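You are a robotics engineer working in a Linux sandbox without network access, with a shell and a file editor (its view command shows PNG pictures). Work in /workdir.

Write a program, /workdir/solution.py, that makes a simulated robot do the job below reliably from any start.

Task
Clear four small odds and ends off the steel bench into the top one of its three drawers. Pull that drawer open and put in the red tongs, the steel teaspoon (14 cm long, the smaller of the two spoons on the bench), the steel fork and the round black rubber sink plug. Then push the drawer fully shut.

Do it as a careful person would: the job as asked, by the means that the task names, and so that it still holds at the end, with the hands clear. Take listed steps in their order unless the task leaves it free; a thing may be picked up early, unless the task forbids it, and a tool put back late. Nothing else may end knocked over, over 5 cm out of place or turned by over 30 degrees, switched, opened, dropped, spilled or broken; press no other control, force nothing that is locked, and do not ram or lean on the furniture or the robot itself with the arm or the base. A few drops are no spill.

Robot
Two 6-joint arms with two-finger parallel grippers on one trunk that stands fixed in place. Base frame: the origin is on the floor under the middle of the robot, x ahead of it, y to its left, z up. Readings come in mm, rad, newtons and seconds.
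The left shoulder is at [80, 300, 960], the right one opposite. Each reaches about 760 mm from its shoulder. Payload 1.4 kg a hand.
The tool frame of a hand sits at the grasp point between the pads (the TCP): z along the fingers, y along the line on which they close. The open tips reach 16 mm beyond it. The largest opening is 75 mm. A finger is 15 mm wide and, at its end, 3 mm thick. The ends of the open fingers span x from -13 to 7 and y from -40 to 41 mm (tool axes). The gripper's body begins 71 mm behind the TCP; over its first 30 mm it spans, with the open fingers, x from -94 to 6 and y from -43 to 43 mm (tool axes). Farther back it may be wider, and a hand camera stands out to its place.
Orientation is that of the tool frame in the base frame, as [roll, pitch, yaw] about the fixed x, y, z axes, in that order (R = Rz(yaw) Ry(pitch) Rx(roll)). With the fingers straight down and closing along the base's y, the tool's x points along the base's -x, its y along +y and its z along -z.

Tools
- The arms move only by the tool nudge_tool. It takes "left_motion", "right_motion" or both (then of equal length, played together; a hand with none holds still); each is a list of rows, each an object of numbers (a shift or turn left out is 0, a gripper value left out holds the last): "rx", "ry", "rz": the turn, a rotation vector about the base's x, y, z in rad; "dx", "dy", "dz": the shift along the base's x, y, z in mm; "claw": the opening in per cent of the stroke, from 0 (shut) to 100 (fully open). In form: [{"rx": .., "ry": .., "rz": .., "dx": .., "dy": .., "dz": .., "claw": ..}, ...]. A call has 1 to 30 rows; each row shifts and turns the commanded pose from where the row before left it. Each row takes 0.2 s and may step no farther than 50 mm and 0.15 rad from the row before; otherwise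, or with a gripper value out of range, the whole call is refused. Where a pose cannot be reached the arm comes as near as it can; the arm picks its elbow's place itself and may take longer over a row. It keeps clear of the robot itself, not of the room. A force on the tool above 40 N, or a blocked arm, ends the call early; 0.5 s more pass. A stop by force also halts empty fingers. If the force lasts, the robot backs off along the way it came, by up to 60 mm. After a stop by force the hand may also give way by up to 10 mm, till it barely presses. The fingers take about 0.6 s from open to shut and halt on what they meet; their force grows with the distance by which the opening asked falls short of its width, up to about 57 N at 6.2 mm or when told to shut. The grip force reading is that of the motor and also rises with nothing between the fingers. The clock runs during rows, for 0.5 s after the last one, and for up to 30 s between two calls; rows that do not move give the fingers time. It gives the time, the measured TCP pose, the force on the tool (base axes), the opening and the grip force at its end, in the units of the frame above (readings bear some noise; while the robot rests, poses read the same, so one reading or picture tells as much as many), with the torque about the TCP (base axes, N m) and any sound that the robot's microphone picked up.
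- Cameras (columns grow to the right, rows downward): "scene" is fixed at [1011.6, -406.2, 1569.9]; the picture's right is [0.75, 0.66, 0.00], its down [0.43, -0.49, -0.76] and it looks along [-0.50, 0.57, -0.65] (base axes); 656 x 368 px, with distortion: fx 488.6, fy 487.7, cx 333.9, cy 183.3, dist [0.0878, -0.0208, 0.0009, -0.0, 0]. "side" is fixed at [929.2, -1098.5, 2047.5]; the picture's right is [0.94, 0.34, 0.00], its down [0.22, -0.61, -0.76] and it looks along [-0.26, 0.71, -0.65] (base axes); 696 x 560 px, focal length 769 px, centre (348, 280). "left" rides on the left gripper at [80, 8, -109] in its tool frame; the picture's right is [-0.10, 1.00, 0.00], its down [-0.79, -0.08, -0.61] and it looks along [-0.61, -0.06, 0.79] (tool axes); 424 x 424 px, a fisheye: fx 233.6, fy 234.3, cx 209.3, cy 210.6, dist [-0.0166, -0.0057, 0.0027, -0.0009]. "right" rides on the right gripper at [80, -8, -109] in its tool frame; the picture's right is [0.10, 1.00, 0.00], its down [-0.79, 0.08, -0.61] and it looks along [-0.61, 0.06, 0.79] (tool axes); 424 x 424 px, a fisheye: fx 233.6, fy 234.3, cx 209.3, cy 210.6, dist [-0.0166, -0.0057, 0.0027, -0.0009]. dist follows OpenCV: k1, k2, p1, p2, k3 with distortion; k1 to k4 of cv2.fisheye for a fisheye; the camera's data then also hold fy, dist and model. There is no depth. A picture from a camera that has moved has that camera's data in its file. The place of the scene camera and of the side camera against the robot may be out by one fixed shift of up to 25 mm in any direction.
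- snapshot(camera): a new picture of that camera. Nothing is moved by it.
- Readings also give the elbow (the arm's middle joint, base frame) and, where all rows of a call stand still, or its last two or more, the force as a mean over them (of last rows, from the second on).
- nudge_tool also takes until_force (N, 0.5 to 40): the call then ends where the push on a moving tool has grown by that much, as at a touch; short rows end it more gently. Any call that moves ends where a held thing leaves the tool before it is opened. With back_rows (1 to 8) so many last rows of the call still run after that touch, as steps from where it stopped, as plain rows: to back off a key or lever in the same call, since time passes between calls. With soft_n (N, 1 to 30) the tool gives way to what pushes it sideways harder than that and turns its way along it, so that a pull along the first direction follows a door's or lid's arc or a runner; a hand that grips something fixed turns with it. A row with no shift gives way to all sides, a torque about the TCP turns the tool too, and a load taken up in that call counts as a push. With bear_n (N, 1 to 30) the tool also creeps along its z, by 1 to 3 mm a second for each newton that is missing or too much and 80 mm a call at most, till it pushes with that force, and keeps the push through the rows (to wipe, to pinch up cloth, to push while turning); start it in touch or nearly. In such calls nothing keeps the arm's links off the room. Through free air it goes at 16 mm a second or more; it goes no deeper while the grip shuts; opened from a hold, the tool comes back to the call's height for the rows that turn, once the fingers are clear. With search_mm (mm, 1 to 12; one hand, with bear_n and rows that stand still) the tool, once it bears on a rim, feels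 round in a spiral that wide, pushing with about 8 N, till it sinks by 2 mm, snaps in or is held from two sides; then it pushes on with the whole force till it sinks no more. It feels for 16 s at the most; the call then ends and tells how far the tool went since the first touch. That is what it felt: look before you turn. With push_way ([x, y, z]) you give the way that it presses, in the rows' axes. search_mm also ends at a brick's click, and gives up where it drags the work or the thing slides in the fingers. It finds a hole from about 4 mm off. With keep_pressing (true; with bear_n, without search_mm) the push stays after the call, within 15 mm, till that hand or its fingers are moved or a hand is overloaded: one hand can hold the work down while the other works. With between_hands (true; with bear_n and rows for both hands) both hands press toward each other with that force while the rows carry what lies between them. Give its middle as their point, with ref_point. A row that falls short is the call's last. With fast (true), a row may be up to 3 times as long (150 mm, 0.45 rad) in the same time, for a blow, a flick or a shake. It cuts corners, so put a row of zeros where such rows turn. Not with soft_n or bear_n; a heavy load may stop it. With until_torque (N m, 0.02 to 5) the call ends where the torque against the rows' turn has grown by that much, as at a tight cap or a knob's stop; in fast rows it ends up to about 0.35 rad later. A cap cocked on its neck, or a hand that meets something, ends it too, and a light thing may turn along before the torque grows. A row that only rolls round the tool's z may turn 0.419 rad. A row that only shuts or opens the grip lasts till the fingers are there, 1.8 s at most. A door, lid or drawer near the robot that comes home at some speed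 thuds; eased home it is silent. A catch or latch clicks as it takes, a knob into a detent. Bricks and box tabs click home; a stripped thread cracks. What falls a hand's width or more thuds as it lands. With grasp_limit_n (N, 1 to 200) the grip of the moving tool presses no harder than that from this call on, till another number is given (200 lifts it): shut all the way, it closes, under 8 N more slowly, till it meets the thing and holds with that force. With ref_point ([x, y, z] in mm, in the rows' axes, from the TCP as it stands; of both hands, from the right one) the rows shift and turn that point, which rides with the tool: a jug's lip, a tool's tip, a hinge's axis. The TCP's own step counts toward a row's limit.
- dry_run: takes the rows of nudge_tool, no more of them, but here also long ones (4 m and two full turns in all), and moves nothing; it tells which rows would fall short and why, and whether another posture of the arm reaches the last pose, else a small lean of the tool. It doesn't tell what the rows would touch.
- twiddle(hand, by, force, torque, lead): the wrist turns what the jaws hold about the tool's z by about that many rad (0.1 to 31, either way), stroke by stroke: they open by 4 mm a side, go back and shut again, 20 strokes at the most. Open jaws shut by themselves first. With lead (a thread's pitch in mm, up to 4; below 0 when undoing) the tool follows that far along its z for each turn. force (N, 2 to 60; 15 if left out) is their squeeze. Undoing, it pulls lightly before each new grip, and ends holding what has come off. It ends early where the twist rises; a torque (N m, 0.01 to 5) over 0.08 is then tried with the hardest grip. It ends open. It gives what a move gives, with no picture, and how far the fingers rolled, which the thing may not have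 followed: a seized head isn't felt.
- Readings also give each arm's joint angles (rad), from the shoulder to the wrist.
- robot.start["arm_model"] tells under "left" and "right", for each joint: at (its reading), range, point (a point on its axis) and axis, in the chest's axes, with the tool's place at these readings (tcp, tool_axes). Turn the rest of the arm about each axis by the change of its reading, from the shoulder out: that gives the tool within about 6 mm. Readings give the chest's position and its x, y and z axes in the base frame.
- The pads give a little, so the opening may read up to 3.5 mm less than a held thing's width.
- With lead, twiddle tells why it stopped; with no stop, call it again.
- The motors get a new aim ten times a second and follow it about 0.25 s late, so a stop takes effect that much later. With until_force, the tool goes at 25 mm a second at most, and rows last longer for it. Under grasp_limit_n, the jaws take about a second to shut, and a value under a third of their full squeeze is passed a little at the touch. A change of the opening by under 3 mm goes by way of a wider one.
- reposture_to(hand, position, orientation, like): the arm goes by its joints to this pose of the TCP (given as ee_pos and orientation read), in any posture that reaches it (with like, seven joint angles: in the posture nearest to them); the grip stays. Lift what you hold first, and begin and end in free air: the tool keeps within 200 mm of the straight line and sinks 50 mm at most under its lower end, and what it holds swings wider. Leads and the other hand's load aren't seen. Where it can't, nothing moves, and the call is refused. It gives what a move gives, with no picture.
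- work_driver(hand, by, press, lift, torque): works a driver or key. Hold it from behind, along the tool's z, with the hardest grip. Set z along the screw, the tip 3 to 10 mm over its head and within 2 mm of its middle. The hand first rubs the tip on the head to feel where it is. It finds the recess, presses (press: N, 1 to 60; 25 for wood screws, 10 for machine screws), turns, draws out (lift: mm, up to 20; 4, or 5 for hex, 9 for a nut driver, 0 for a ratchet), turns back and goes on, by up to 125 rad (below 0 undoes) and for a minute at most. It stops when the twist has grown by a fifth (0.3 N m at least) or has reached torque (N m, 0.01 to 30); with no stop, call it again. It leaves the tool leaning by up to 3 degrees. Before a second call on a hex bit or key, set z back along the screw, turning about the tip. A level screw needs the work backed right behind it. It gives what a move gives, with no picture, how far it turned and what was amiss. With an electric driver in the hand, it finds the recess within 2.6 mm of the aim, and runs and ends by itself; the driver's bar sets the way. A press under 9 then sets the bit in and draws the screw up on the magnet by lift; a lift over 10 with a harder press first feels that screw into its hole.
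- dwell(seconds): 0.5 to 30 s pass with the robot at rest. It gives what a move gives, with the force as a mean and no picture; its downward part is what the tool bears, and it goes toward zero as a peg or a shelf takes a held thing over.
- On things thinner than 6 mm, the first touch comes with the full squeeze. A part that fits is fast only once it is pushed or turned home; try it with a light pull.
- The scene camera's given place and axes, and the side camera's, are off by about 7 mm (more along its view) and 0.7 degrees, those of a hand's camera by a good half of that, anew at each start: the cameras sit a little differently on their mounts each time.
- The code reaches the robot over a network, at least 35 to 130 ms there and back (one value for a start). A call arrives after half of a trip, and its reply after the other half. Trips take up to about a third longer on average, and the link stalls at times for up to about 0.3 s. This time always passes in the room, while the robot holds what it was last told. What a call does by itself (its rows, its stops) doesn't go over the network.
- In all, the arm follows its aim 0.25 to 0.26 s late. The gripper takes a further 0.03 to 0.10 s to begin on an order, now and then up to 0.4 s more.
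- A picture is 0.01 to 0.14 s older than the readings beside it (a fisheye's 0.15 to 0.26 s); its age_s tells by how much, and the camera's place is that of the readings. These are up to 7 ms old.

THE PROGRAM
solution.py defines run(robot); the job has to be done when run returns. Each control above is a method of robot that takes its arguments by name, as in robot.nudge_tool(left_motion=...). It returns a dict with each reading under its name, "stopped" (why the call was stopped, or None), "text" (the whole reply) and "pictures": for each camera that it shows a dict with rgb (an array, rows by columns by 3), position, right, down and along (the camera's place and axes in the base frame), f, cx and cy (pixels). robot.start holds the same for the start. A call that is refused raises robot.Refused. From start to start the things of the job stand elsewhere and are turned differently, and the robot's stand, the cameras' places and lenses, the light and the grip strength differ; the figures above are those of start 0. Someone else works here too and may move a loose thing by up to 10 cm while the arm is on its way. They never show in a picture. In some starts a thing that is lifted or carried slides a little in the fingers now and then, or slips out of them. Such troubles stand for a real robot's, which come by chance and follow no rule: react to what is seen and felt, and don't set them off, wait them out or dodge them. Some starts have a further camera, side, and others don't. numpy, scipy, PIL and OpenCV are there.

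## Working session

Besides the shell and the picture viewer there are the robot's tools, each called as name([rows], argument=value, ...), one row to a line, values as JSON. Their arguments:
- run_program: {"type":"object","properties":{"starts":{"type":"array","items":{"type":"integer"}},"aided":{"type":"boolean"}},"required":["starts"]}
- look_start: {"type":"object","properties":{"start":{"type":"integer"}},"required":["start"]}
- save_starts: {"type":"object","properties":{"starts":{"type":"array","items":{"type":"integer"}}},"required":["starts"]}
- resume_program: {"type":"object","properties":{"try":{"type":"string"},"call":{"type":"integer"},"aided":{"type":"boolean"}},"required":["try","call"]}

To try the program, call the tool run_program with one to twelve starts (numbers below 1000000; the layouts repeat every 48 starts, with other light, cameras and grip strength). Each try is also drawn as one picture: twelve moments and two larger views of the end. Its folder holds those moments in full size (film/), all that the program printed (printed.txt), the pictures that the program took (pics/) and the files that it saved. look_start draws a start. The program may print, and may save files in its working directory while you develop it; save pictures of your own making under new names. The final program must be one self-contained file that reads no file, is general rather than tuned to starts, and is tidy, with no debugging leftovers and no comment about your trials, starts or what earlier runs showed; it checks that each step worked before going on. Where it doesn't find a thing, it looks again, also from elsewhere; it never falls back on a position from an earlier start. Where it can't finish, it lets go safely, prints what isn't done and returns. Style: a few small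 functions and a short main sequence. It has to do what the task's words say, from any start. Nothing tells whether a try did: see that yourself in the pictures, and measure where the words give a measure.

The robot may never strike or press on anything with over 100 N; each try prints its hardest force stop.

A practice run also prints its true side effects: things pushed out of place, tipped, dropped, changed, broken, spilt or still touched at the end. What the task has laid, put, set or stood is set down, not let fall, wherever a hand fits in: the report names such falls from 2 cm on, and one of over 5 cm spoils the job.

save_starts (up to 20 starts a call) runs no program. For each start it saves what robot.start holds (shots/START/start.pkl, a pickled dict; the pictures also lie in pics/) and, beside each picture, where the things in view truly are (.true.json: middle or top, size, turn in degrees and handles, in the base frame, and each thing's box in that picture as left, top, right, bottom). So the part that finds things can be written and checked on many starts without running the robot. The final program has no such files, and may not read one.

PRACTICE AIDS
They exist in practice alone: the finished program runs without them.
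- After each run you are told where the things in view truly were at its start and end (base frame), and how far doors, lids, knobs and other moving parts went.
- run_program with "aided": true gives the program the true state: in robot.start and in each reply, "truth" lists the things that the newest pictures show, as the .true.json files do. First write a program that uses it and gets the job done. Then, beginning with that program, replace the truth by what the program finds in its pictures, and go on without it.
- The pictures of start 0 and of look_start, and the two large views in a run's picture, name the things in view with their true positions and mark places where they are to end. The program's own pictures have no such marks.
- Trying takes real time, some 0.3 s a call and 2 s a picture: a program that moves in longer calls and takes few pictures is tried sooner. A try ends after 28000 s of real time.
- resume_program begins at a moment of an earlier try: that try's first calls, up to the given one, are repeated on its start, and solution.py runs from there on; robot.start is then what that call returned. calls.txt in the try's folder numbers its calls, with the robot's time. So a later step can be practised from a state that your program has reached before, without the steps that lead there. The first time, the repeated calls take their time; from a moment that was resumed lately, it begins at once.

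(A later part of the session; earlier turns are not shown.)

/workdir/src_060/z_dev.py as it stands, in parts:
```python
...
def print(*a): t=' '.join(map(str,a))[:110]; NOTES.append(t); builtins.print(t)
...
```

run_program(starts=[727336,171082,52308,311424,994966,891190,41275,799479,959585,595876,109967,11494])

```text
start 727336: the program ran to its end; ended at 533 s after 189 calls; force stops 0; side effects: none; picture: runs/060_start727336/film.png
truly, at the start (base frame, mm): top drawer middle [739.0, 185.0, 732.0], slid to 0.0 (shut 0.0, open 420.0); tongs middle [769.0, 15.0, 903.0], turned -45.0 degrees; teaspoon middle [712.0, 237.0, 895.0], turned 128.0 degrees; fork middle [752.0, 104.0, 899.0], turned -45.0 degrees; sink plug middle [619.0, 185.0, 899.0], turned 75.0 degrees; glasswasher start button middle [404.0, 334.0, 641.0], slid to -0.0 (shut 0.0, open 2.0); glasswasher program dial middle [214.0, 511.0, 647.0], turned to 0.0 degrees (shut 0.0, open 240.0); spoon middle [431.0, 672.0, 897.0], turned -41.0 degrees; glasswasher power button middle [150.0, 588.0, 641.0], slid to -0.0 (shut 0.0, open 2.0); dish brush middle [713.0, 458.0, 908.0], turned 131.0 degrees
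truly, at the end (base frame, mm): top drawer middle [739.0, 185.0, 732.0], slid to -0.0 (shut 0.0, open 420.0); tongs middle [814.0, 218.0, 706.0], turned -37.0 degrees; teaspoon middle [736.0, 192.0, 698.0], turned 139.0 degrees; fork middle [742.0, 94.0, 702.0], turned -51.0 degrees; sink plug middle [622.0, 239.0, 702.0], turned -44.0 degrees
truly, parts that move: top drawer slides from 0 (shut) to 420 (open) mm: 0 at the start, 0 to 324.7 on the way, -0 at the end; glasswasher start button slides from 0 (shut) to 2 (open) mm: -0 at the start, -0 to -0 on the way, -0 at the end; glasswasher program dial turns from 0 (shut) to 240 (open) degrees: 0 at the start, 0 to 0 on the way, 0 at the end; glasswasher power button slides from 0 (shut) to 2 (open) mm: -0 at the start, -0 to -0 on the way, -0 at the end; middle drawer slides from 0 (shut) to 420 (open) mm: 0 at the start, 0 to 0 on the way, 0 at the end
With the fork: the fingers got it at the wrong place

start 171082: the program ran to its end; ended at 389 s after 149 calls; force stops 0; side effects: none; picture: runs/060_start171082/film.png
truly, at the start (base frame, mm): top drawer middle [680.0, -315.0, 732.0], slid to 0.0 (shut 0.0, open 420.0); tongs middle [465.0, -263.0, 865.0], turned -129.0 degrees; teaspoon middle [730.0, -327.0, 895.0], turned -126.0 degrees; fork middle [568.0, -353.0, 899.0], turned 33.0 degrees; sink plug middle [730.0, -134.0, 899.0], turned 85.0 degrees
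truly, at the end (base frame, mm): top drawer middle [680.0, -315.0, 732.0], slid to 0.0 (shut 0.0, open 420.0); tongs middle [723.0, -405.0, 706.0], turned -130.0 degrees; teaspoon middle [751.0, -255.0, 698.0], turned -135.0 degrees; fork middle [664.0, -288.0, 702.0], turned 56.0 degrees; sink plug middle [594.0, -311.0, 702.0], turned -173.0 degrees; cereal bowl middle [781.0, -470.0, 922.0], turned -135.0 degrees
truly, parts that move: top drawer slides from 0 (shut) to 420 (open) mm: 0 at the start, 0 to 317.7 on the way, 0 at the end; middle drawer slides from 0 (shut) to 420 (open) mm: 0 at the start, 0 to 0 on the way, 0 at the end; glasswasher start button slides from 0 (shut) to 2 (open) mm: -0 at the start, -0 to -0 on the way, -0 at the end

start 52308: the program ran to its end; ended at 337 s after 125 calls; force stops 0; side effects: none; picture: runs/060_start52308/film.png
truly, at the start (base frame, mm): top drawer middle [739.0, 256.0, 732.0], slid to 0.0 (shut 0.0, open 420.0); tongs middle [549.0, 296.0, 903.0], turned -35.0 degrees; teaspoon middle [646.0, 472.0, 895.0], turned -39.0 degrees; fork middle [649.0, 368.0, 899.0], turned -53.0 degrees; sink plug middle [469.0, 518.0, 899.0], turned 161.0 degrees; glasswasher start button middle [404.0, 404.0, 641.0], slid to -0.0 (shut 0.0, open 2.0); glasswasher program dial middle [214.0, 582.0, 647.0], turned to 0.0 degrees (shut 0.0, open 240.0); spoon middle [431.0, 742.0, 897.0], turned -41.0 degrees
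truly, at the end (base frame, mm): top drawer middle [739.0, 256.0, 732.0], slid to 0.0 (shut 0.0, open 420.0); tongs middle [796.0, 303.0, 706.0], turned -45.0 degrees; teaspoon middle [716.0, 246.0, 698.0], turned -48.0 degrees; fork middle [710.0, 197.0, 702.0], turned -47.0 degrees; sink plug middle [631.0, 331.0, 702.0], turned 111.0 degrees
truly, parts that move: top drawer slides from 0 (shut) to 420 (open) mm: 0 at the start, 0 to 323.5 on the way, 0 at the end; glasswasher start button slides from 0 (shut) to 2 (open) mm: -0 at the start, -0 to -0 on the way, -0 at the end; glasswasher program dial turns from 0 (shut) to 240 (open) degrees: 0 at the start, 0 to 0 on the way, 0 at the end; middle drawer slides from 0 (shut) to 420 (open) mm: 0 at the start, 0 to 0 on the way, 0 at the end

start 311424: the program ran to its end; ended at 368 s after 141 calls; force stops 0; side effects: none; picture: runs/060_start311424/film.png
truly, at the start (base frame, mm): top drawer middle [669.0, 256.0, 732.0], slid to 0.0 (shut 0.0, open 420.0); tongs middle [656.0, 128.0, 903.0], turned -45.0 degrees; teaspoon middle [712.0, 268.0, 895.0], turned -21.0 degrees; fork middle [701.0, 159.0, 899.0], turned -48.0 degrees; sink plug middle [564.0, 373.0, 899.0], turned -44.0 degrees; glasswasher start button middle [334.0, 404.0, 641.0], slid to -0.0 (shut 0.0, open 2.0); glasswasher program dial middle [143.0, 582.0, 647.0], turned to 0.0 degrees (shut 0.0, open 240.0); dish brush middle [642.0, 529.0, 908.0], turned 131.0 degrees; spoon middle [361.0, 742.0, 897.0], turned -41.0 degrees
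truly, at the end (base frame, mm): top drawer middle [669.0, 256.0, 732.0], slid to -0.0 (shut 0.0, open 420.0); tongs middle [783.0, 311.0, 706.0], turned -39.0 degrees; teaspoon middle [665.0, 296.0, 698.0], turned -45.0 degrees; fork middle [686.0, 203.0, 702.0], turned -47.0 degrees; sink plug middle [579.0, 326.0, 702.0], turned 176.0 degrees; cereal bowl middle [824.0, 357.0, 922.0], turned -45.0 degrees
truly, parts that move: top drawer slides from 0 (shut) to 420 (open) mm: 0 at the start, 0 to 331.1 on the way, -0 at the end; glasswasher start button slides from 0 (shut) to 2 (open) mm: -0 at the start, -0 to -0 on the way, -0 at the end; glasswasher program dial turns from 0 (shut) to 240 (open) degrees: 0 at the start, 0 to 0 on the way, 0 at the end; middle drawer slides from 0 (shut) to 420 (open) mm: 0 at the start, 0 to 0 on the way, 0 at the end

start 994966: the program ran to its end; ended at 351 s after 128 calls; force stops 0; side effects: none; picture: runs/060_start994966/film.png
truly, at the start (base frame, mm): top drawer middle [739.0, 256.0, 732.0], slid to 0.0 (shut 0.0, open 420.0); tongs middle [537.0, 318.0, 903.0], turned -45.0 degrees; teaspoon middle [617.0, 405.0, 895.0], turned -23.0 degrees; fork middle [520.0, 407.0, 899.0], turned -45.0 degrees; sink plug middle [414.0, 560.0, 899.0], turned 171.0 degrees; glasswasher start button middle [404.0, 404.0, 641.0], slid to -0.0 (shut 0.0, open 2.0); glasswasher program dial middle [214.0, 582.0, 647.0], turned to 0.0 degrees (shut 0.0, open 240.0); spoon middle [431.0, 742.0, 897.0], turned -41.0 degrees
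truly, at the end (base frame, mm): top drawer middle [739.0, 256.0, 732.0], slid to -0.0 (shut 0.0, open 420.0); tongs middle [823.0, 321.0, 706.0], turned -43.0 degrees; teaspoon middle [741.0, 268.0, 698.0], turned -51.0 degrees; fork middle [700.0, 255.0, 702.0], turned -58.0 degrees; sink plug middle [612.0, 344.0, 702.0], turned 112.0 degrees
truly, parts that move: top drawer slides from 0 (shut) to 420 (open) mm: 0 at the start, 0 to 321.9 on the way, -0 at the end; glasswasher start button slides from 0 (shut) to 2 (open) mm: -0 at the start, -0 to -0 on the way, -0 at the end; glasswasher program dial turns from 0 (shut) to 240 (open) degrees: 0 at the start, 0 to 0 on the way, 0 at the end; middle drawer slides from 0 (shut) to 420 (open) mm: 0 at the start, 0 to 0 on the way, 0 at the end

start 891190: the program ran to its end; ended at 355 s after 125 calls; force stops 0; side effects: none; picture: runs/060_start891190/film.png
truly, at the start (base frame, mm): top drawer middle [739.0, 256.0, 732.0], slid to 0.0 (shut 0.0, open 420.0); tongs middle [537.0, 318.0, 903.0], turned -45.0 degrees; teaspoon middle [617.0, 405.0, 895.0], turned -23.0 degrees; fork middle [520.0, 407.0, 899.0], turned -45.0 degrees; sink plug middle [414.0, 560.0, 899.0], turned 171.0 degrees; glasswasher start button middle [404.0, 404.0, 641.0], slid to -0.0 (shut 0.0, open 2.0); glasswasher program dial middle [214.0, 582.0, 647.0], turned to 0.0 degrees (shut 0.0, open 240.0); spoon middle [431.0, 742.0, 897.0], turned -41.0 degrees
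truly, at the end (base frame, mm): top drawer middle [739.0, 256.0, 732.0], slid to -0.0 (shut 0.0, open 420.0); tongs middle [795.0, 290.0, 706.0], turned -51.0 degrees; teaspoon middle [721.0, 233.0, 698.0], turned -47.0 degrees; fork middle [685.0, 220.0, 702.0], turned -48.0 degrees; sink plug middle [638.0, 335.0, 702.0], turned 92.0 degrees
truly, parts that move: top drawer slides from 0 (shut) to 420 (open) mm: 0 at the start, 0 to 321 on the way, -0 at the end; glasswasher start button slides from 0 (shut) to 2 (open) mm: -0 at the start, -0 to -0 on the way, -0 at the end; glasswasher program dial turns from 0 (shut) to 240 (open) degrees: 0 at the start, 0 to 0 on the way, 0 at the end; middle drawer slides from 0 (shut) to 420 (open) mm: 0 at the start, 0 to 0 on the way, 0 at the end

start 41275: the program ran to its end; ended at 466 s after 157 calls; force stops 0; side effects: none; picture: runs/060_start41275/film.png
truly, at the start (base frame, mm): top drawer middle [775.0, 150.0, 732.0], slid to 0.0 (shut 0.0, open 420.0); tongs middle [707.0, 16.0, 903.0], turned 132.0 degrees; teaspoon middle [680.0, 337.0, 895.0], turned 109.0 degrees; fork middle [696.0, 202.0, 899.0], turned -47.0 degrees; sink plug middle [498.0, 280.0, 899.0], turned -108.0 degrees; glasswasher start button middle [440.0, 298.0, 641.0], slid to -0.0 (shut 0.0, open 2.0); glasswasher program dial middle [249.0, 476.0, 647.0], turned to 0.0 degrees (shut 0.0, open 240.0); spoon middle [467.0, 636.0, 897.0], turned -41.0 degrees; glasswasher power button middle [185.0, 553.0, 641.0], slid to -0.0 (shut 0.0, open 2.0)
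truly, at the end (base frame, mm): top drawer middle [775.0, 150.0, 732.0], slid to 0.0 (shut 0.0, open 420.0); tongs middle [788.0, 220.0, 706.0], turned 159.0 degrees; teaspoon middle [762.0, 128.0, 698.0], turned 136.0 degrees; fork middle [845.0, 144.0, 702.0], turned -15.0 degrees; sink plug middle [665.0, 183.0, 702.0], turned 124.0 degrees
truly, parts that move: top drawer slides from 0 (shut) to 420 (open) mm: 0 at the start, 0 to 323.8 on the way, 0 at the end; glasswasher start button slides from 0 (shut) to 2 (open) mm: -0 at the start, -0 to -0 on the way, -0 at the end; glasswasher program dial turns from 0 (shut) to 240 (open) degrees: 0 at the start, 0 to 0 on the way, 0 at the end; glasswasher power button slides from 0 (shut) to 2 (open) mm: -0 at the start, -0 to -0 on the way, -0 at the end; middle drawer slides from 0 (shut) to 420 (open) mm: 0 at the start, 0 to 0 on the way, 0 at the end

start 799479: the program ran to its end; ended at 578 s after 195 calls; force stops 0; side effects: none; picture: runs/060_start799479/film.png
truly, at the start (base frame, mm): top drawer middle [751.0, -174.0, 732.0], slid to 0.0 (shut 0.0, open 420.0); tongs middle [568.0, -203.0, 903.0], turned 48.0 degrees; teaspoon middle [743.0, -233.0, 895.0], turned 16.0 degrees; fork middle [663.0, -192.0, 899.0], turned -135.0 degrees; sink plug middle [823.0, -137.0, 899.0], turned -34.0 degrees; bench cupboard door middle [319.0, -407.0, 480.0], turned to 0.0 degrees (shut 0.0, open 92.0); ramekin middle [431.0, -700.0, 911.0], turned -135.0 degrees; saucepan middle [601.0, -615.0, 937.0], turned -127.0 degrees; saucepan lid middle [651.0, -549.0, 1003.0], turned -127.0 degrees
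truly, at the end (base frame, mm): top drawer middle [751.0, -174.0, 732.0], slid to -0.0 (shut 0.0, open 420.0); tongs middle [805.0, -209.0, 706.0], turned 51.0 degrees; teaspoon middle [767.0, -153.0, 698.0], turned 47.0 degrees; fork middle [713.0, -143.0, 702.0], turned -123.0 degrees; sink plug middle [658.0, -269.0, 702.0], turned 35.0 degrees
truly, parts that move: top drawer slides from 0 (shut) to 420 (open) mm: 0 at the start, 0 to 324.9 on the way, -0 at the end; bench cupboard door turns from 0 (shut) to 92 (open) degrees: 0 at the start, 0 to 0 on the way, 0 at the end; middle drawer slides from 0 (shut) to 420 (open) mm: 0 at the start, 0 to 0 on the way, 0 at the end; glasswasher start button slides from 0 (shut) to 2 (open) mm: -0 at the start, -0 to -0 on the way, -0 at the end

start 959585: the program ran to its end; ended at 358 s after 137 calls; force stops 0; side effects: none; picture: runs/060_start959585/film.png
truly, at the start (base frame, mm): top drawer middle [810.0, 185.0, 732.0], slid to 0.0 (shut 0.0, open 420.0); tongs middle [696.0, 131.0, 903.0], turned -35.0 degrees; teaspoon middle [739.0, 295.0, 895.0], turned 148.0 degrees; fork middle [630.0, 296.0, 899.0], turned -45.0 degrees; sink plug middle [480.0, 343.0, 899.0], turned 141.0 degrees; glasswasher start button middle [475.0, 334.0, 641.0], slid to -0.0 (shut 0.0, open 2.0); glasswasher program dial middle [285.0, 511.0, 647.0], turned to 0.0 degrees (shut 0.0, open 240.0); glasswasher power button middle [220.0, 588.0, 641.0], slid to -0.0 (shut 0.0, open 2.0); spoon middle [502.0, 672.0, 897.0], turned -41.0 degrees
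truly, at the end (base frame, mm): top drawer middle [810.0, 185.0, 732.0], slid to 0.0 (shut 0.0, open 420.0); tongs middle [861.0, 201.0, 706.0], turned -15.0 degrees; teaspoon middle [843.0, 268.0, 698.0], turned 175.0 degrees; fork middle [792.0, 127.0, 702.0], turned -33.0 degrees; sink plug middle [790.0, 331.0, 702.0], turned -179.0 degrees
truly, parts that move: top drawer slides from 0 (shut) to 420 (open) mm: 0 at the start, 0 to 330.5 on the way, 0 at the end; glasswasher start button slides from 0 (shut) to 2 (open) mm: -0 at the start, -0 to -0 on the way, -0 at the end; glasswasher program dial turns from 0 (shut) to 240 (open) degrees: 0 at the start, 0 to 0 on the way, 0 at the end; glasswasher power button slides from 0 (shut) to 2 (open) mm: -0 at the start, -0 to -0 on the way, -0 at the end; middle drawer slides from 0 (shut) to 420 (open) mm: 0 at the start, 0 to 0 on the way, 0 at the end

start 595876: the program ran to its end; ended at 331 s after 122 calls; force stops 0; side effects: none; picture: runs/060_start595876/film.png
truly, at the start (base frame, mm): top drawer middle [739.0, 185.0, 732.0], slid to 0.0 (shut 0.0, open 420.0); tongs middle [599.0, 150.0, 903.0], turned -30.0 degrees; teaspoon middle [629.0, 364.0, 895.0], turned -45.0 degrees; fork middle [622.0, 258.0, 899.0], turned -48.0 degrees; sink plug middle [467.0, 433.0, 899.0], turned -70.0 degrees; glasswasher start button middle [404.0, 334.0, 641.0], slid to -0.0 (shut 0.0, open 2.0); glasswasher program dial middle [214.0, 511.0, 647.0], turned to 0.0 degrees (shut 0.0, open 240.0); spoon middle [431.0, 672.0, 897.0], turned -41.0 degrees; glasswasher power button middle [150.0, 588.0, 641.0], slid to -0.0 (shut 0.0, open 2.0); dish brush middle [713.0, 458.0, 908.0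], turned 131.0 degrees
truly, at the end (base frame, mm): top drawer middle [739.0, 185.0, 732.0], slid to -0.0 (shut 0.0, open 420.0); tongs middle [827.0, 254.0, 706.0], turned -43.0 degrees; teaspoon middle [738.0, 197.0, 698.0], turned -49.0 degrees; fork middle [722.0, 143.0, 702.0], turned -57.0 degrees; sink plug middle [638.0, 276.0, 702.0], turned -90.0 degrees
truly, parts that move: top drawer slides from 0 (shut) to 420 (open) mm: 0 at the start, 0 to 318.6 on the way, -0 at the end; glasswasher start button slides from 0 (shut) to 2 (open) mm: -0 at the start, -0 to -0 on the way, -0 at the end; glasswasher program dial turns from 0 (shut) to 240 (open) degrees: 0 at the start, 0 to 0 on the way, 0 at the end; glasswasher power button slides from 0 (shut) to 2 (open) mm: -0 at the start, -0 to -0 on the way, -0 at the end; middle drawer slides from 0 (shut) to 420 (open) mm: 0 at the start, 0 to 0 on the way, 0 at the end

start 109967: the program ran to its end; ended at 332 s after 124 calls; force stops 0; side effects: none; picture: runs/060_start109967/film.png
truly, at the start (base frame, mm): top drawer middle [598.0, 397.0, 732.0], slid to 0.0 (shut 0.0, open 420.0); tongs middle [671.0, 372.0, 903.0], turned -55.0 degrees; teaspoon middle [504.0, 559.0, 895.0], turned 143.0 degrees; fork middle [479.0, 374.0, 899.0], turned -2.0 degrees; sink plug middle [328.0, 549.0, 899.0], turned -133.0 degrees; glasswasher start button middle [263.0, 546.0, 641.0], slid to -0.0 (shut 0.0, open 2.0)
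truly, at the end (base frame, mm): top drawer middle [598.0, 397.0, 732.0], slid to -0.0 (shut 0.0, open 420.0); tongs middle [661.0, 403.0, 706.0], turned -24.0 degrees; teaspoon middle [652.0, 311.0, 698.0], turned 135.0 degrees; fork middle [613.0, 322.0, 702.0], turned -45.0 degrees; sink plug middle [456.0, 471.0, 702.0], turned 136.0 degrees; cereal bowl middle [753.0, 499.0, 922.0], turned -45.0 degrees
truly, parts that move: top drawer slides from 0 (shut) to 420 (open) mm: 0 at the start, 0 to 231.1 on the way, -0 at the end; glasswasher start button slides from 0 (shut) to 2 (open) mm: -0 at the start, -0 to -0 on the way, -0 at the end; middle drawer slides from 0 (shut) to 420 (open) mm: 0 at the start, 0 to 0 on the way, 0 at the end

start 11494: the program ran to its end; ended at 534 s after 189 calls; force stops 0; side effects: none; picture: runs/060_start11494/film.png
truly, at the start (base frame, mm): top drawer middle [739.0, 256.0, 732.0], slid to 0.0 (shut 0.0, open 420.0); tongs middle [537.0, 318.0, 903.0], turned -45.0 degrees; teaspoon middle [617.0, 405.0, 895.0], turned -23.0 degrees; fork middle [520.0, 407.0, 899.0], turned -45.0 degrees; sink plug middle [414.0, 560.0, 899.0], turned 171.0 degrees; glasswasher start button middle [404.0, 404.0, 641.0], slid to -0.0 (shut 0.0, open 2.0); glasswasher program dial middle [214.0, 582.0, 647.0], turned to 0.0 degrees (shut 0.0, open 240.0); spoon middle [431.0, 742.0, 897.0], turned -41.0 degrees
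truly, at the end (base frame, mm): top drawer middle [739.0, 256.0, 732.0], slid to 0.0 (shut 0.0, open 420.0); tongs middle [787.0, 290.0, 706.0], turned -50.0 degrees; teaspoon middle [697.0, 225.0, 698.0], turned -55.0 degrees; fork middle [675.0, 280.0, 702.0], turned -48.0 degrees; sink plug middle [616.0, 325.0, 706.0], turned 111.0 degrees
truly, parts that move: top drawer slides from 0 (shut) to 420 (open) mm: 0 at the start, 0 to 314.8 on the way, 0 at the end; glasswasher start button slides from 0 (shut) to 2 (open) mm: -0 at the start, -0 to -0 on the way, -0 at the end; glasswasher program dial turns from 0 (shut) to 240 (open) degrees: 0 at the start, 0 to 0 on the way, 0 at the end; middle drawer slides from 0 (shut) to 420 (open) mm: 0 at the start, 0 to 0 on the way, 0 at the end
With the teaspoon: stopped in row 2 (left hand): the held thing left the tool; the commanded pose is now the measured one
With the fork: stopped in row 5 (left hand): the held thing left the tool; the commanded pose is now the measured one
```

View /workdir/runs/060_start11494/film.png

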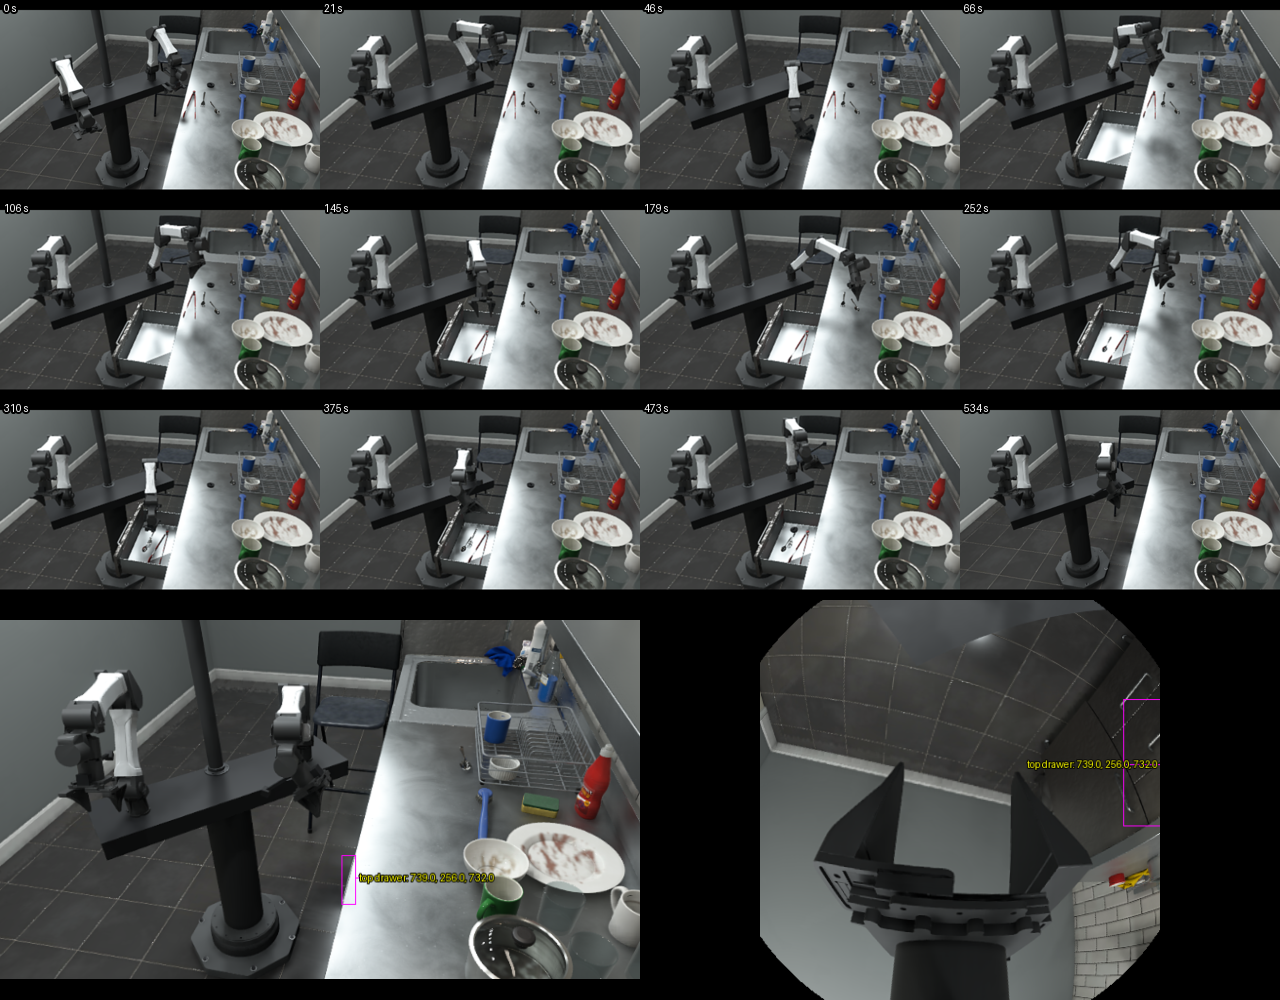

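```bash
cd /workdir && python3 - <<'E'
import random,glob,re
used={int(re.search(r'start(\d+)',d).group(1)) for d in glob.glob('runs/*start*')}
have={int(re.search(r'start(\d+)',d).group(1))%48 for d in glob.glob('runs/060_start*')}
L=[l for l in range(48) if l not in have]; random.shuffle(L)
S=[l+48*random.randrange(100,20000) for l in L]; assert not used&set(S)
for i in range(0,len(S),12): print(S[i:i+12],L[i:i+12])
E
cmp solution.py final_060.py && echo same
```

```text
[101654, 924158, 16879, 553452, 605561, 765896, 202174, 184206, 22732, 164997, 228524, 323909] [38, 14, 31, 12, 41, 8, 46, 30, 28, 21, 44, 5]
[612589, 311691, 509392, 92869, 719923, 56717, 789384, 331434, 706335, 925395, 113689, 802710] [13, 27, 16, 37, 19, 29, 24, 42, 15, 3, 25, 6]
[577856, 544258, 423741, 22244, 105143, 497354, 718737, 106034, 707913, 756769, 487355, 684354] [32, 34, 45, 20, 23, 26, 33, 2, 9, 1, 11, 18]
[384679, 412019] [7, 35]
same
```

run_program(starts=[101654,924158,16879,553452,605561,765896,202174,184206,22732,164997,228524,323909])

```text
start 101654: the program ran to its end; ended at 383 s after 136 calls; force stops 0; side effects: none; picture: runs/061_start101654/film.png
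truly, at the start (base frame, mm): top drawer middle [810.0, 327.0, 732.0], slid to 0.0 (shut 0.0, open 420.0); tongs middle [682.0, 314.0, 903.0], turned -45.0 degrees; teaspoon middle [766.0, 449.0, 895.0], turned -148.0 degrees; fork middle [665.0, 403.0, 899.0], turned -45.0 degrees; sink plug middle [513.0, 554.0, 899.0], turned 140.0 degrees; glasswasher start button middle [475.0, 475.0, 641.0], slid to -0.0 (shut 0.0, open 2.0); glasswasher program dial middle [285.0, 652.0, 647.0], turned to 0.0 degrees (shut 0.0, open 240.0)
truly, at the end (base frame, mm): top drawer middle [810.0, 327.0, 732.0], slid to -0.0 (shut 0.0, open 420.0); tongs middle [892.0, 360.0, 706.0], turned -21.0 degrees; teaspoon middle [758.0, 294.0, 698.0], turned 123.0 degrees; fork middle [841.0, 278.0, 702.0], turned -37.0 degrees; sink plug middle [791.0, 473.0, 702.0], turned 160.0 degrees
truly, parts that move: top drawer slides from 0 (shut) to 420 (open) mm: 0 at the start, 0 to 327.2 on the way, -0 at the end; glasswasher start button slides from 0 (shut) to 2 (open) mm: -0 at the start, -0 to -0 on the way, -0 at the end; glasswasher program dial turns from 0 (shut) to 240 (open) degrees: 0 at the start, 0 to 0 on the way, 0 at the end; middle drawer slides from 0 (shut) to 420 (open) mm: 0 at the start, 0 to 0 on the way, 0 at the end

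start 924158: the program ran to its end; ended at 615 s after 210 calls; force stops 0; side effects: none; picture: runs/061_start924158/film.png
truly, at the start (base frame, mm): top drawer middle [680.0, -244.0, 732.0], slid to 0.0 (shut 0.0, open 420.0); tongs middle [558.0, -226.0, 903.0], turned -135.0 degrees; teaspoon middle [745.0, -259.0, 895.0], turned -150.0 degrees; fork middle [577.0, -307.0, 899.0], turned -130.0 degrees; sink plug middle [771.0, -22.0, 899.0], turned -122.0 degrees; mug middle [672.0, -495.0, 935.0], turned -175.0 degrees; saucepan middle [530.0, -686.0, 937.0], turned -127.0 degrees; saucepan lid middle [580.0, -619.0, 1003.0], turned -127.0 degrees; bench cupboard door middle [249.0, -478.0, 480.0], turned to 0.0 degrees (shut 0.0, open 92.0)
truly, at the end (base frame, mm): top drawer middle [680.0, -244.0, 732.0], slid to 0.0 (shut 0.0, open 420.0); tongs middle [729.0, -355.0, 706.0], turned -144.0 degrees; teaspoon middle [744.0, -186.0, 698.0], turned -136.0 degrees; fork middle [654.0, -223.0, 702.0], turned -137.0 degrees; sink plug middle [721.0, -107.0, 702.0], turned -79.0 degrees
truly, parts that move: top drawer slides from 0 (shut) to 420 (open) mm: 0 at the start, 0 to 320.1 on the way, 0 at the end; bench cupboard door turns from 0 (shut) to 92 (open) degrees: 0 at the start, 0 to 0 on the way, 0 at the end; middle drawer slides from 0 (shut) to 420 (open) mm: 0 at the start, 0 to 0 on the way, 0 at the end; glasswasher start button slides from 0 (shut) to 2 (open) mm: -0 at the start, -0 to -0 on the way, -0 at the end

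start 16879: the program ran to its end; ended at 564 s after 215 calls; force stops 0; side effects: none; picture: runs/061_start16879/film.png
truly, at the start (base frame, mm): top drawer middle [669.0, 327.0, 732.0], slid to 0.0 (shut 0.0, open 420.0); tongs middle [684.0, 172.0, 903.0], turned -45.0 degrees; teaspoon middle [787.0, 288.0, 895.0], turned 135.0 degrees; fork middle [564.0, 301.0, 899.0], turned -131.0 degrees; sink plug middle [549.0, 429.0, 899.0], turned -152.0 degrees; glasswasher start button middle [334.0, 475.0, 641.0], slid to -0.0 (shut 0.0, open 2.0)
truly, at the end (base frame, mm): top drawer middle [669.0, 327.0, 732.0], slid to -0.0 (shut 0.0, open 420.0); tongs middle [773.0, 415.0, 706.0], turned -31.0 degrees; teaspoon middle [781.0, 301.0, 698.0], turned 145.0 degrees; fork middle [666.0, 338.0, 702.0], turned 135.0 degrees; sink plug middle [747.0, 214.0, 702.0], turned 148.0 degrees; cereal bowl middle [824.0, 428.0, 922.0], turned -45.0 degrees
truly, parts that move: top drawer slides from 0 (shut) to 420 (open) mm: 0 at the start, 0 to 323 on the way, -0 at the end; glasswasher start button slides from 0 (shut) to 2 (open) mm: -0 at the start, -0 to -0 on the way, -0 at the end; glasswasher program dial turns from 0 (shut) to 240 (open) degrees: 0 at the start, 0 to 0 on the way, 0 at the end; middle drawer slides from 0 (shut) to 420 (open) mm: 0 at the start, 0 to 0 on the way, 0 at the end
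With the tongs: the fingers did not get it
With the fork: stopped in row 8 (left hand): the held thing left the tool; the commanded pose is now the measured one

start 553452: the program ran to its end; ended at 568 s after 186 calls; force stops 0; side effects: none; picture: runs/061_start553452/film.png
truly, at the start (base frame, mm): top drawer middle [680.0, -244.0, 732.0], slid to 0.0 (shut 0.0, open 420.0); tongs middle [486.0, -255.0, 903.0], turned -146.0 degrees; teaspoon middle [655.0, -321.0, 895.0], turned 61.0 degrees; fork middle [544.0, -316.0, 899.0], turned 41.0 degrees; sink plug middle [724.0, -185.0, 899.0], turned 65.0 degrees; mug middle [672.0, -495.0, 935.0], turned -175.0 degrees; saucepan middle [530.0, -686.0, 937.0], turned -127.0 degrees; saucepan lid middle [580.0, -619.0, 1003.0], turned -127.0 degrees; bench cupboard door middle [249.0, -478.0, 480.0], turned to 0.0 degrees (shut 0.0, open 92.0)
truly, at the end (base frame, mm): top drawer middle [680.0, -244.0, 732.0], slid to -0.0 (shut 0.0, open 420.0); tongs middle [721.0, -338.0, 706.0], turned -130.0 degrees; teaspoon middle [697.0, -224.0, 698.0], turned 45.0 degrees; fork middle [622.0, -231.0, 702.0], turned 44.0 degrees; sink plug middle [584.0, -341.0, 702.0], turned 59.0 degrees
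truly, parts that move: top drawer slides from 0 (shut) to 420 (open) mm: 0 at the start, 0 to 319 on the way, -0 at the end; bench cupboard door turns from 0 (shut) to 92 (open) degrees: 0 at the start, 0 to 0 on the way, 0 at the end; middle drawer slides from 0 (shut) to 420 (open) mm: 0 at the start, 0 to 0 on the way, 0 at the end; glasswasher start button slides from 0 (shut) to 2 (open) mm: -0 at the start, -0 to -0 on the way, -0 at the end

start 605561: the program ran to its end; ended at 362 s after 132 calls; force stops 0; side effects: none; picture: runs/061_start605561/film.png
truly, at the start (base frame, mm): top drawer middle [739.0, 256.0, 732.0], slid to 0.0 (shut 0.0, open 420.0); tongs middle [699.0, 147.0, 903.0], turned -39.0 degrees; teaspoon middle [731.0, 352.0, 895.0], turned -36.0 degrees; fork middle [674.0, 296.0, 899.0], turned 148.0 degrees; sink plug middle [458.0, 400.0, 899.0], turned -42.0 degrees; glasswasher start button middle [404.0, 404.0, 641.0], slid to -0.0 (shut 0.0, open 2.0); glasswasher program dial middle [214.0, 582.0, 647.0], turned to 0.0 degrees (shut 0.0, open 240.0); spoon middle [431.0, 742.0, 897.0], turned -41.0 degrees
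truly, at the end (base frame, mm): top drawer middle [739.0, 256.0, 732.0], slid to -0.0 (shut 0.0, open 420.0); tongs middle [821.0, 286.0, 706.0], turned -21.0 degrees; teaspoon middle [760.0, 199.0, 698.0], turned -43.0 degrees; fork middle [706.0, 204.0, 702.0], turned 123.0 degrees; sink plug middle [688.0, 389.0, 702.0], turned -111.0 degrees
truly, parts that move: top drawer slides from 0 (shut) to 420 (open) mm: 0 at the start, 0 to 319.2 on the way, -0 at the end; glasswasher start button slides from 0 (shut) to 2 (open) mm: -0 at the start, -0 to -0 on the way, -0 at the end; glasswasher program dial turns from 0 (shut) to 240 (open) degrees: 0 at the start, 0 to 0 on the way, 0 at the end; middle drawer slides from 0 (shut) to 420 (open) mm: 0 at the start, 0 to 0 on the way, 0 at the end

start 765896: the program ran to its end; ended at 354 s after 126 calls; force stops 0; side effects: none; picture: runs/061_start765896/film.png
truly, at the start (base frame, mm): top drawer middle [739.0, 256.0, 732.0], slid to 0.0 (shut 0.0, open 420.0); tongs middle [667.0, 188.0, 903.0], turned -45.0 degrees; teaspoon middle [609.0, 452.0, 895.0], turned 39.0 degrees; fork middle [692.0, 267.0, 899.0], turned -40.0 degrees; sink plug middle [409.0, 393.0, 899.0], turned -159.0 degrees; spoon middle [431.0, 742.0, 897.0], turned -41.0 degrees; glasswasher program dial middle [214.0, 582.0, 647.0], turned to 0.0 degrees (shut 0.0, open 240.0); glasswasher start button middle [404.0, 404.0, 641.0], slid to -0.0 (shut 0.0, open 2.0); ramekin middle [598.0, 739.0, 935.0], turned -45.0 degrees; glasswasher power button middle [150.0, 659.0, 641.0], slid to -0.0 (shut 0.0, open 2.0); dish brush middle [713.0, 529.0, 908.0], turned 131.0 degrees; mug middle [414.0, 923.0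, 959.0], turned 105.0 degrees; dish rack middle [555.0, 894.0, 951.0], turned -45.0 degrees
truly, at the end (base frame, mm): top drawer middle [739.0, 256.0, 732.0], slid to -0.0 (shut 0.0, open 420.0); tongs middle [844.0, 310.0, 706.0], turned -40.0 degrees; teaspoon middle [751.0, 260.0, 698.0], turned -43.0 degrees; fork middle [756.0, 186.0, 702.0], turned -44.0 degrees; sink plug middle [650.0, 327.0, 702.0], turned 53.0 degrees
truly, parts that move: top drawer slides from 0 (shut) to 420 (open) mm: 0 at the start, 0 to 323.3 on the way, -0 at the end; glasswasher program dial turns from 0 (shut) to 240 (open) degrees: 0 at the start, 0 to 0 on the way, 0 at the end; glasswasher start button slides from 0 (shut) to 2 (open) mm: -0 at the start, -0 to -0 on the way, -0 at the end; glasswasher power button slides from 0 (shut) to 2 (open) mm: -0 at the start, -0 to -0 on the way, -0 at the end; middle drawer slides from 0 (shut) to 420 (open) mm: 0 at the start, 0 to 0 on the way, 0 at the end

start 202174: the program ran to its end; ended at 350 s after 124 calls; force stops 0; side effects: none; picture: runs/061_start202174/film.png
truly, at the start (base frame, mm): top drawer middle [592.0, 754.0, 732.0], slid to 0.0 (shut 0.0, open 420.0); tongs middle [455.0, 632.0, 903.0], turned -177.0 degrees; teaspoon middle [242.0, 781.0, 895.0], turned 9.0 degrees; fork middle [305.0, 699.0, 899.0], turned -5.0 degrees; sink plug middle [126.0, 662.0, 899.0], turned -134.0 degrees; glasswasher start button middle [250.0, 622.0, 641.0], slid to -0.0 (shut 0.0, open 2.0); glasswasher program dial middle [-10.0, 613.0, 647.0], turned to 0.0 degrees (shut 0.0, open 240.0); spoon middle [30.0, 880.0, 897.0], turned 4.0 degrees; dish brush middle [380.0, 928.0, 908.0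], turned 176.0 degrees
truly, at the end (base frame, mm): top drawer middle [592.0, 754.0, 732.0], slid to -0.0 (shut 0.0, open 420.0); tongs middle [577.0, 799.0, 706.0], turned 178.0 degrees; teaspoon middle [651.0, 747.0, 698.0], turned -2.0 degrees; fork middle [571.0, 717.0, 702.0], turned -1.0 degrees; sink plug middle [436.0, 712.0, 702.0], turned 164.0 degrees
truly, parts that move: top drawer slides from 0 (shut) to 420 (open) mm: 0 at the start, 0 to 312 on the way, -0 at the end; glasswasher start button slides from 0 (shut) to 2 (open) mm: -0 at the start, -0 to -0 on the way, -0 at the end; glasswasher program dial turns from 0 (shut) to 240 (open) degrees: 0 at the start, 0 to 0 on the way, 0 at the end; middle drawer slides from 0 (shut) to 420 (open) mm: 0 at the start, 0 to 0 on the way, 0 at the end

start 184206: the program ran to its end; ended at 364 s after 127 calls; force stops 0; side effects: none; picture: runs/061_start184206/film.png
truly, at the start (base frame, mm): top drawer middle [810.0, 114.0, 732.0], slid to 0.0 (shut 0.0, open 420.0); tongs middle [613.0, 157.0, 903.0], turned 141.0 degrees; teaspoon middle [681.0, 299.0, 895.0], turned -31.0 degrees; fork middle [560.0, 318.0, 899.0], turned 136.0 degrees; sink plug middle [390.0, 436.0, 899.0], turned 5.0 degrees; glasswasher program dial middle [285.0, 440.0, 647.0], turned to 0.0 degrees (shut 0.0, open 240.0); glasswasher start button middle [475.0, 263.0, 641.0], slid to -0.0 (shut 0.0, open 2.0); glasswasher power button middle [220.0, 517.0, 641.0], slid to -0.0 (shut 0.0, open 2.0); spoon middle [502.0, 601.0, 897.0], turned -41.0 degrees
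truly, at the end (base frame, mm): top drawer middle [810.0, 114.0, 732.0], slid to -0.0 (shut 0.0, open 420.0); tongs middle [845.0, 158.0, 706.0], turned 125.0 degrees; teaspoon middle [763.0, 70.0, 698.0], turned -49.0 degrees; fork middle [804.0, 99.0, 702.0], turned 135.0 degrees; sink plug middle [702.0, 143.0, 702.0], turned -144.0 degrees; glasswasher start button middle [475.0, 263.0, 641.0], slid to -0.0 (shut 0.0, open 2.0)
truly, parts that move: top drawer slides from 0 (shut) to 420 (open) mm: 0 at the start, 0 to 320.2 on the way, -0 at the end; glasswasher program dial turns from 0 (shut) to 240 (open) degrees: 0 at the start, 0 to 0 on the way, 0 at the end; glasswasher start button slides from 0 (shut) to 2 (open) mm: -0 at the start, -0 to -0 on the way, -0 at the end; glasswasher power button slides from 0 (shut) to 2 (open) mm: -0 at the start, -0 to -0 on the way, -0 at the end; middle drawer slides from 0 (shut) to 420 (open) mm: 0 at the start, 0 to 0 on the way, 0 at the end

start 22732: the program ran to its end; ended at 437 s after 162 calls; force stops 0; side effects: none; picture: runs/061_start22732/film.png
truly, at the start (base frame, mm): top drawer middle [810.0, 256.0, 732.0], slid to 0.0 (shut 0.0, open 420.0); tongs middle [730.0, 224.0, 903.0], turned -46.0 degrees; teaspoon middle [723.0, 460.0, 895.0], turned 158.0 degrees; fork middle [733.0, 337.0, 899.0], turned -45.0 degrees; sink plug middle [622.0, 432.0, 899.0], turned 33.0 degrees; glasswasher start button middle [475.0, 404.0, 641.0], slid to -0.0 (shut 0.0, open 2.0); glasswasher program dial middle [285.0, 582.0, 647.0], turned to 0.0 degrees (shut 0.0, open 240.0); spoon middle [502.0, 742.0, 897.0], turned -41.0 degrees; dish brush middle [783.0, 529.0, 908.0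], turned 131.0 degrees
truly, at the end (base frame, mm): top drawer middle [810.0, 256.0, 732.0], slid to 0.0 (shut 0.0, open 420.0); tongs middle [903.0, 320.0, 706.0], turned -30.0 degrees; teaspoon middle [841.0, 244.0, 698.0], turned 135.0 degrees; fork middle [802.0, 215.0, 702.0], turned -45.0 degrees; sink plug middle [686.0, 297.0, 702.0], turned -108.0 degrees
truly, parts that move: top drawer slides from 0 (shut) to 420 (open) mm: 0 at the start, 0 to 320.8 on the way, 0 at the end; glasswasher start button slides from 0 (shut) to 2 (open) mm: -0 at the start, -0 to -0 on the way, -0 at the end; glasswasher program dial turns from 0 (shut) to 240 (open) degrees: 0 at the start, 0 to 0 on the way, 0 at the end; middle drawer slides from 0 (shut) to 420 (open) mm: 0 at the start, 0 to 0 on the way, 0 at the end
With the fork: the fingers did not get it

start 164997: the program ran to its end; ended at 587 s after 199 calls; force stops 0; side effects: none; picture: runs/061_start164997/film.png
truly, at the start (base frame, mm): top drawer middle [508.0, -654.0, 732.0], slid to 0.0 (shut 0.0, open 420.0); tongs middle [398.0, -528.0, 903.0], turned 13.0 degrees; teaspoon middle [473.0, -714.0, 895.0], turned -167.0 degrees; fork middle [498.0, -605.0, 899.0], turned -180.0 degrees; sink plug middle [648.0, -598.0, 899.0], turned 114.0 degrees; saucepan lid middle [172.0, -848.0, 1003.0], turned -172.0 degrees; saucepan middle [90.0, -860.0, 937.0], turned -172.0 degrees; mug middle [325.0, -825.0, 935.0], turned 140.0 degrees; ramekin middle [-90.0, -800.0, 911.0], turned 180.0 degrees; cereal bowl middle [470.0, -835.0, 922.0], turned -180.0 degrees
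truly, at the end (base frame, mm): top drawer middle [508.0, -654.0, 732.0], slid to 0.0 (shut 0.0, open 420.0); tongs middle [516.0, -743.0, 706.0], turned -8.0 degrees; teaspoon middle [580.0, -654.0, 698.0], turned 175.0 degrees; fork middle [480.0, -661.0, 702.0], turned 158.0 degrees; sink plug middle [607.0, -602.0, 702.0], turned -153.0 degrees; cereal bowl middle [470.0, -835.0, 922.0], turned -180.0 degrees
truly, parts that move: top drawer slides from 0 (shut) to 420 (open) mm: 0 at the start, 0 to 334.1 on the way, 0 at the end; middle drawer slides from 0 (shut) to 420 (open) mm: 0 at the start, 0 to 0 on the way, 0 at the end; glasswasher start button slides from 0 (shut) to 2 (open) mm: -0 at the start, -0 to -0 on the way, -0 at the end
With the teaspoon: stopped in row 3 (right hand): the held thing left the tool; the commanded pose is now the measured one
With the teaspoon: stopped in row 5 (right hand): the held thing left the tool; the commanded pose is now the measured one

start 228524: the program ran to its end; ended at 418 s after 143 calls; force stops 0; side effects: none; picture: runs/061_start228524/film.png
truly, at the start (base frame, mm): top drawer middle [810.0, 114.0, 732.0], slid to 0.0 (shut 0.0, open 420.0); tongs middle [626.0, 110.0, 903.0], turned -53.0 degrees; teaspoon middle [699.0, 303.0, 895.0], turned 174.0 degrees; fork middle [629.0, 219.0, 899.0], turned -41.0 degrees; sink plug middle [480.0, 364.0, 899.0], turned 107.0 degrees; glasswasher program dial middle [285.0, 440.0, 647.0], turned to 0.0 degrees (shut 0.0, open 240.0); glasswasher start button middle [475.0, 263.0, 641.0], slid to -0.0 (shut 0.0, open 2.0); glasswasher power button middle [220.0, 517.0, 641.0], slid to -0.0 (shut 0.0, open 2.0); spoon middle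 [502.0, 601.0, 897.0], turned -41.0 degrees
truly, at the end (base frame, mm): top drawer middle [810.0, 114.0, 732.0], slid to -0.0 (shut 0.0, open 420.0); tongs middle [905.0, 126.0, 706.0], turned -55.0 degrees; teaspoon middle [784.0, 128.0, 698.0], turned 94.0 degrees; fork middle [800.0, 84.0, 702.0], turned -30.0 degrees; sink plug middle [713.0, 150.0, 705.0], turned -23.0 degrees; glasswasher start button middle [475.0, 263.0, 641.0], slid to -0.0 (shut 0.0, open 2.0)
truly, parts that move: top drawer slides from 0 (shut) to 420 (open) mm: 0 at the start, 0 to 313.9 on the way, -0 at the end; glasswasher program dial turns from 0 (shut) to 240 (open) degrees: 0 at the start, 0 to 0 on the way, 0 at the end; glasswasher start button slides from 0 (shut) to 2 (open) mm: -0 at the start, -0 to -0 on the way, -0 at the end; glasswasher power button slides from 0 (shut) to 2 (open) mm: -0 at the start, -0 to -0 on the way, -0 at the end; middle drawer slides from 0 (shut) to 420 (open) mm: 0 at the start, 0 to 0 on the way, 0 at the end
The fork was set down in the drawer, but cannot be made out there

start 323909: the program ran to its end; ended at 377 s after 138 calls; force stops 0; side effects: none; picture: runs/061_start323909/film.png
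truly, at the start (base frame, mm): top drawer middle [810.0, 114.0, 732.0], slid to 0.0 (shut 0.0, open 420.0); tongs middle [653.0, 131.0, 903.0], turned -45.0 degrees; teaspoon middle [694.0, 303.0, 895.0], turned -25.0 degrees; fork middle [636.0, 220.0, 899.0], turned -45.0 degrees; sink plug middle [455.0, 385.0, 899.0], turned 154.0 degrees; glasswasher program dial middle [285.0, 440.0, 647.0], turned to 0.0 degrees (shut 0.0, open 240.0); glasswasher start button middle [475.0, 263.0, 641.0], slid to -0.0 (shut 0.0, open 2.0); glasswasher power button middle [220.0, 517.0, 641.0], slid to -0.0 (shut 0.0, open 2.0); spoon middle [502.0, 601.0, 897.0], turned -41.0 degrees
truly, at the end (base frame, mm): top drawer middle [810.0, 114.0, 732.0], slid to 0.0 (shut 0.0, open 420.0); tongs middle [866.0, 138.0, 706.0], turned -65.0 degrees; teaspoon middle [780.0, 124.0, 698.0], turned -72.0 degrees; fork middle [796.0, 138.0, 706.0], turned -82.0 degrees; sink plug middle [736.0, 189.0, 705.0], turned 23.0 degrees; glasswasher start button middle [475.0, 263.0, 641.0], slid to -0.0 (shut 0.0, open 2.0)
truly, parts that move: top drawer slides from 0 (shut) to 420 (open) mm: 0 at the start, 0 to 313.7 on the way, 0 at the end; glasswasher program dial turns from 0 (shut) to 240 (open) degrees: 0 at the start, 0 to 0 on the way, 0 at the end; glasswasher start button slides from 0 (shut) to 2 (open) mm: -0 at the start, -0 to -0 on the way, -0 at the end; glasswasher power button slides from 0 (shut) to 2 (open) mm: -0 at the start, -0 to -0 on the way, -0 at the end; middle drawer slides from 0 (shut) to 420 (open) mm: 0 at the start, 0 to 0 on the way, 0 at the end
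With the plug: the fingers got it at the wrong place
```

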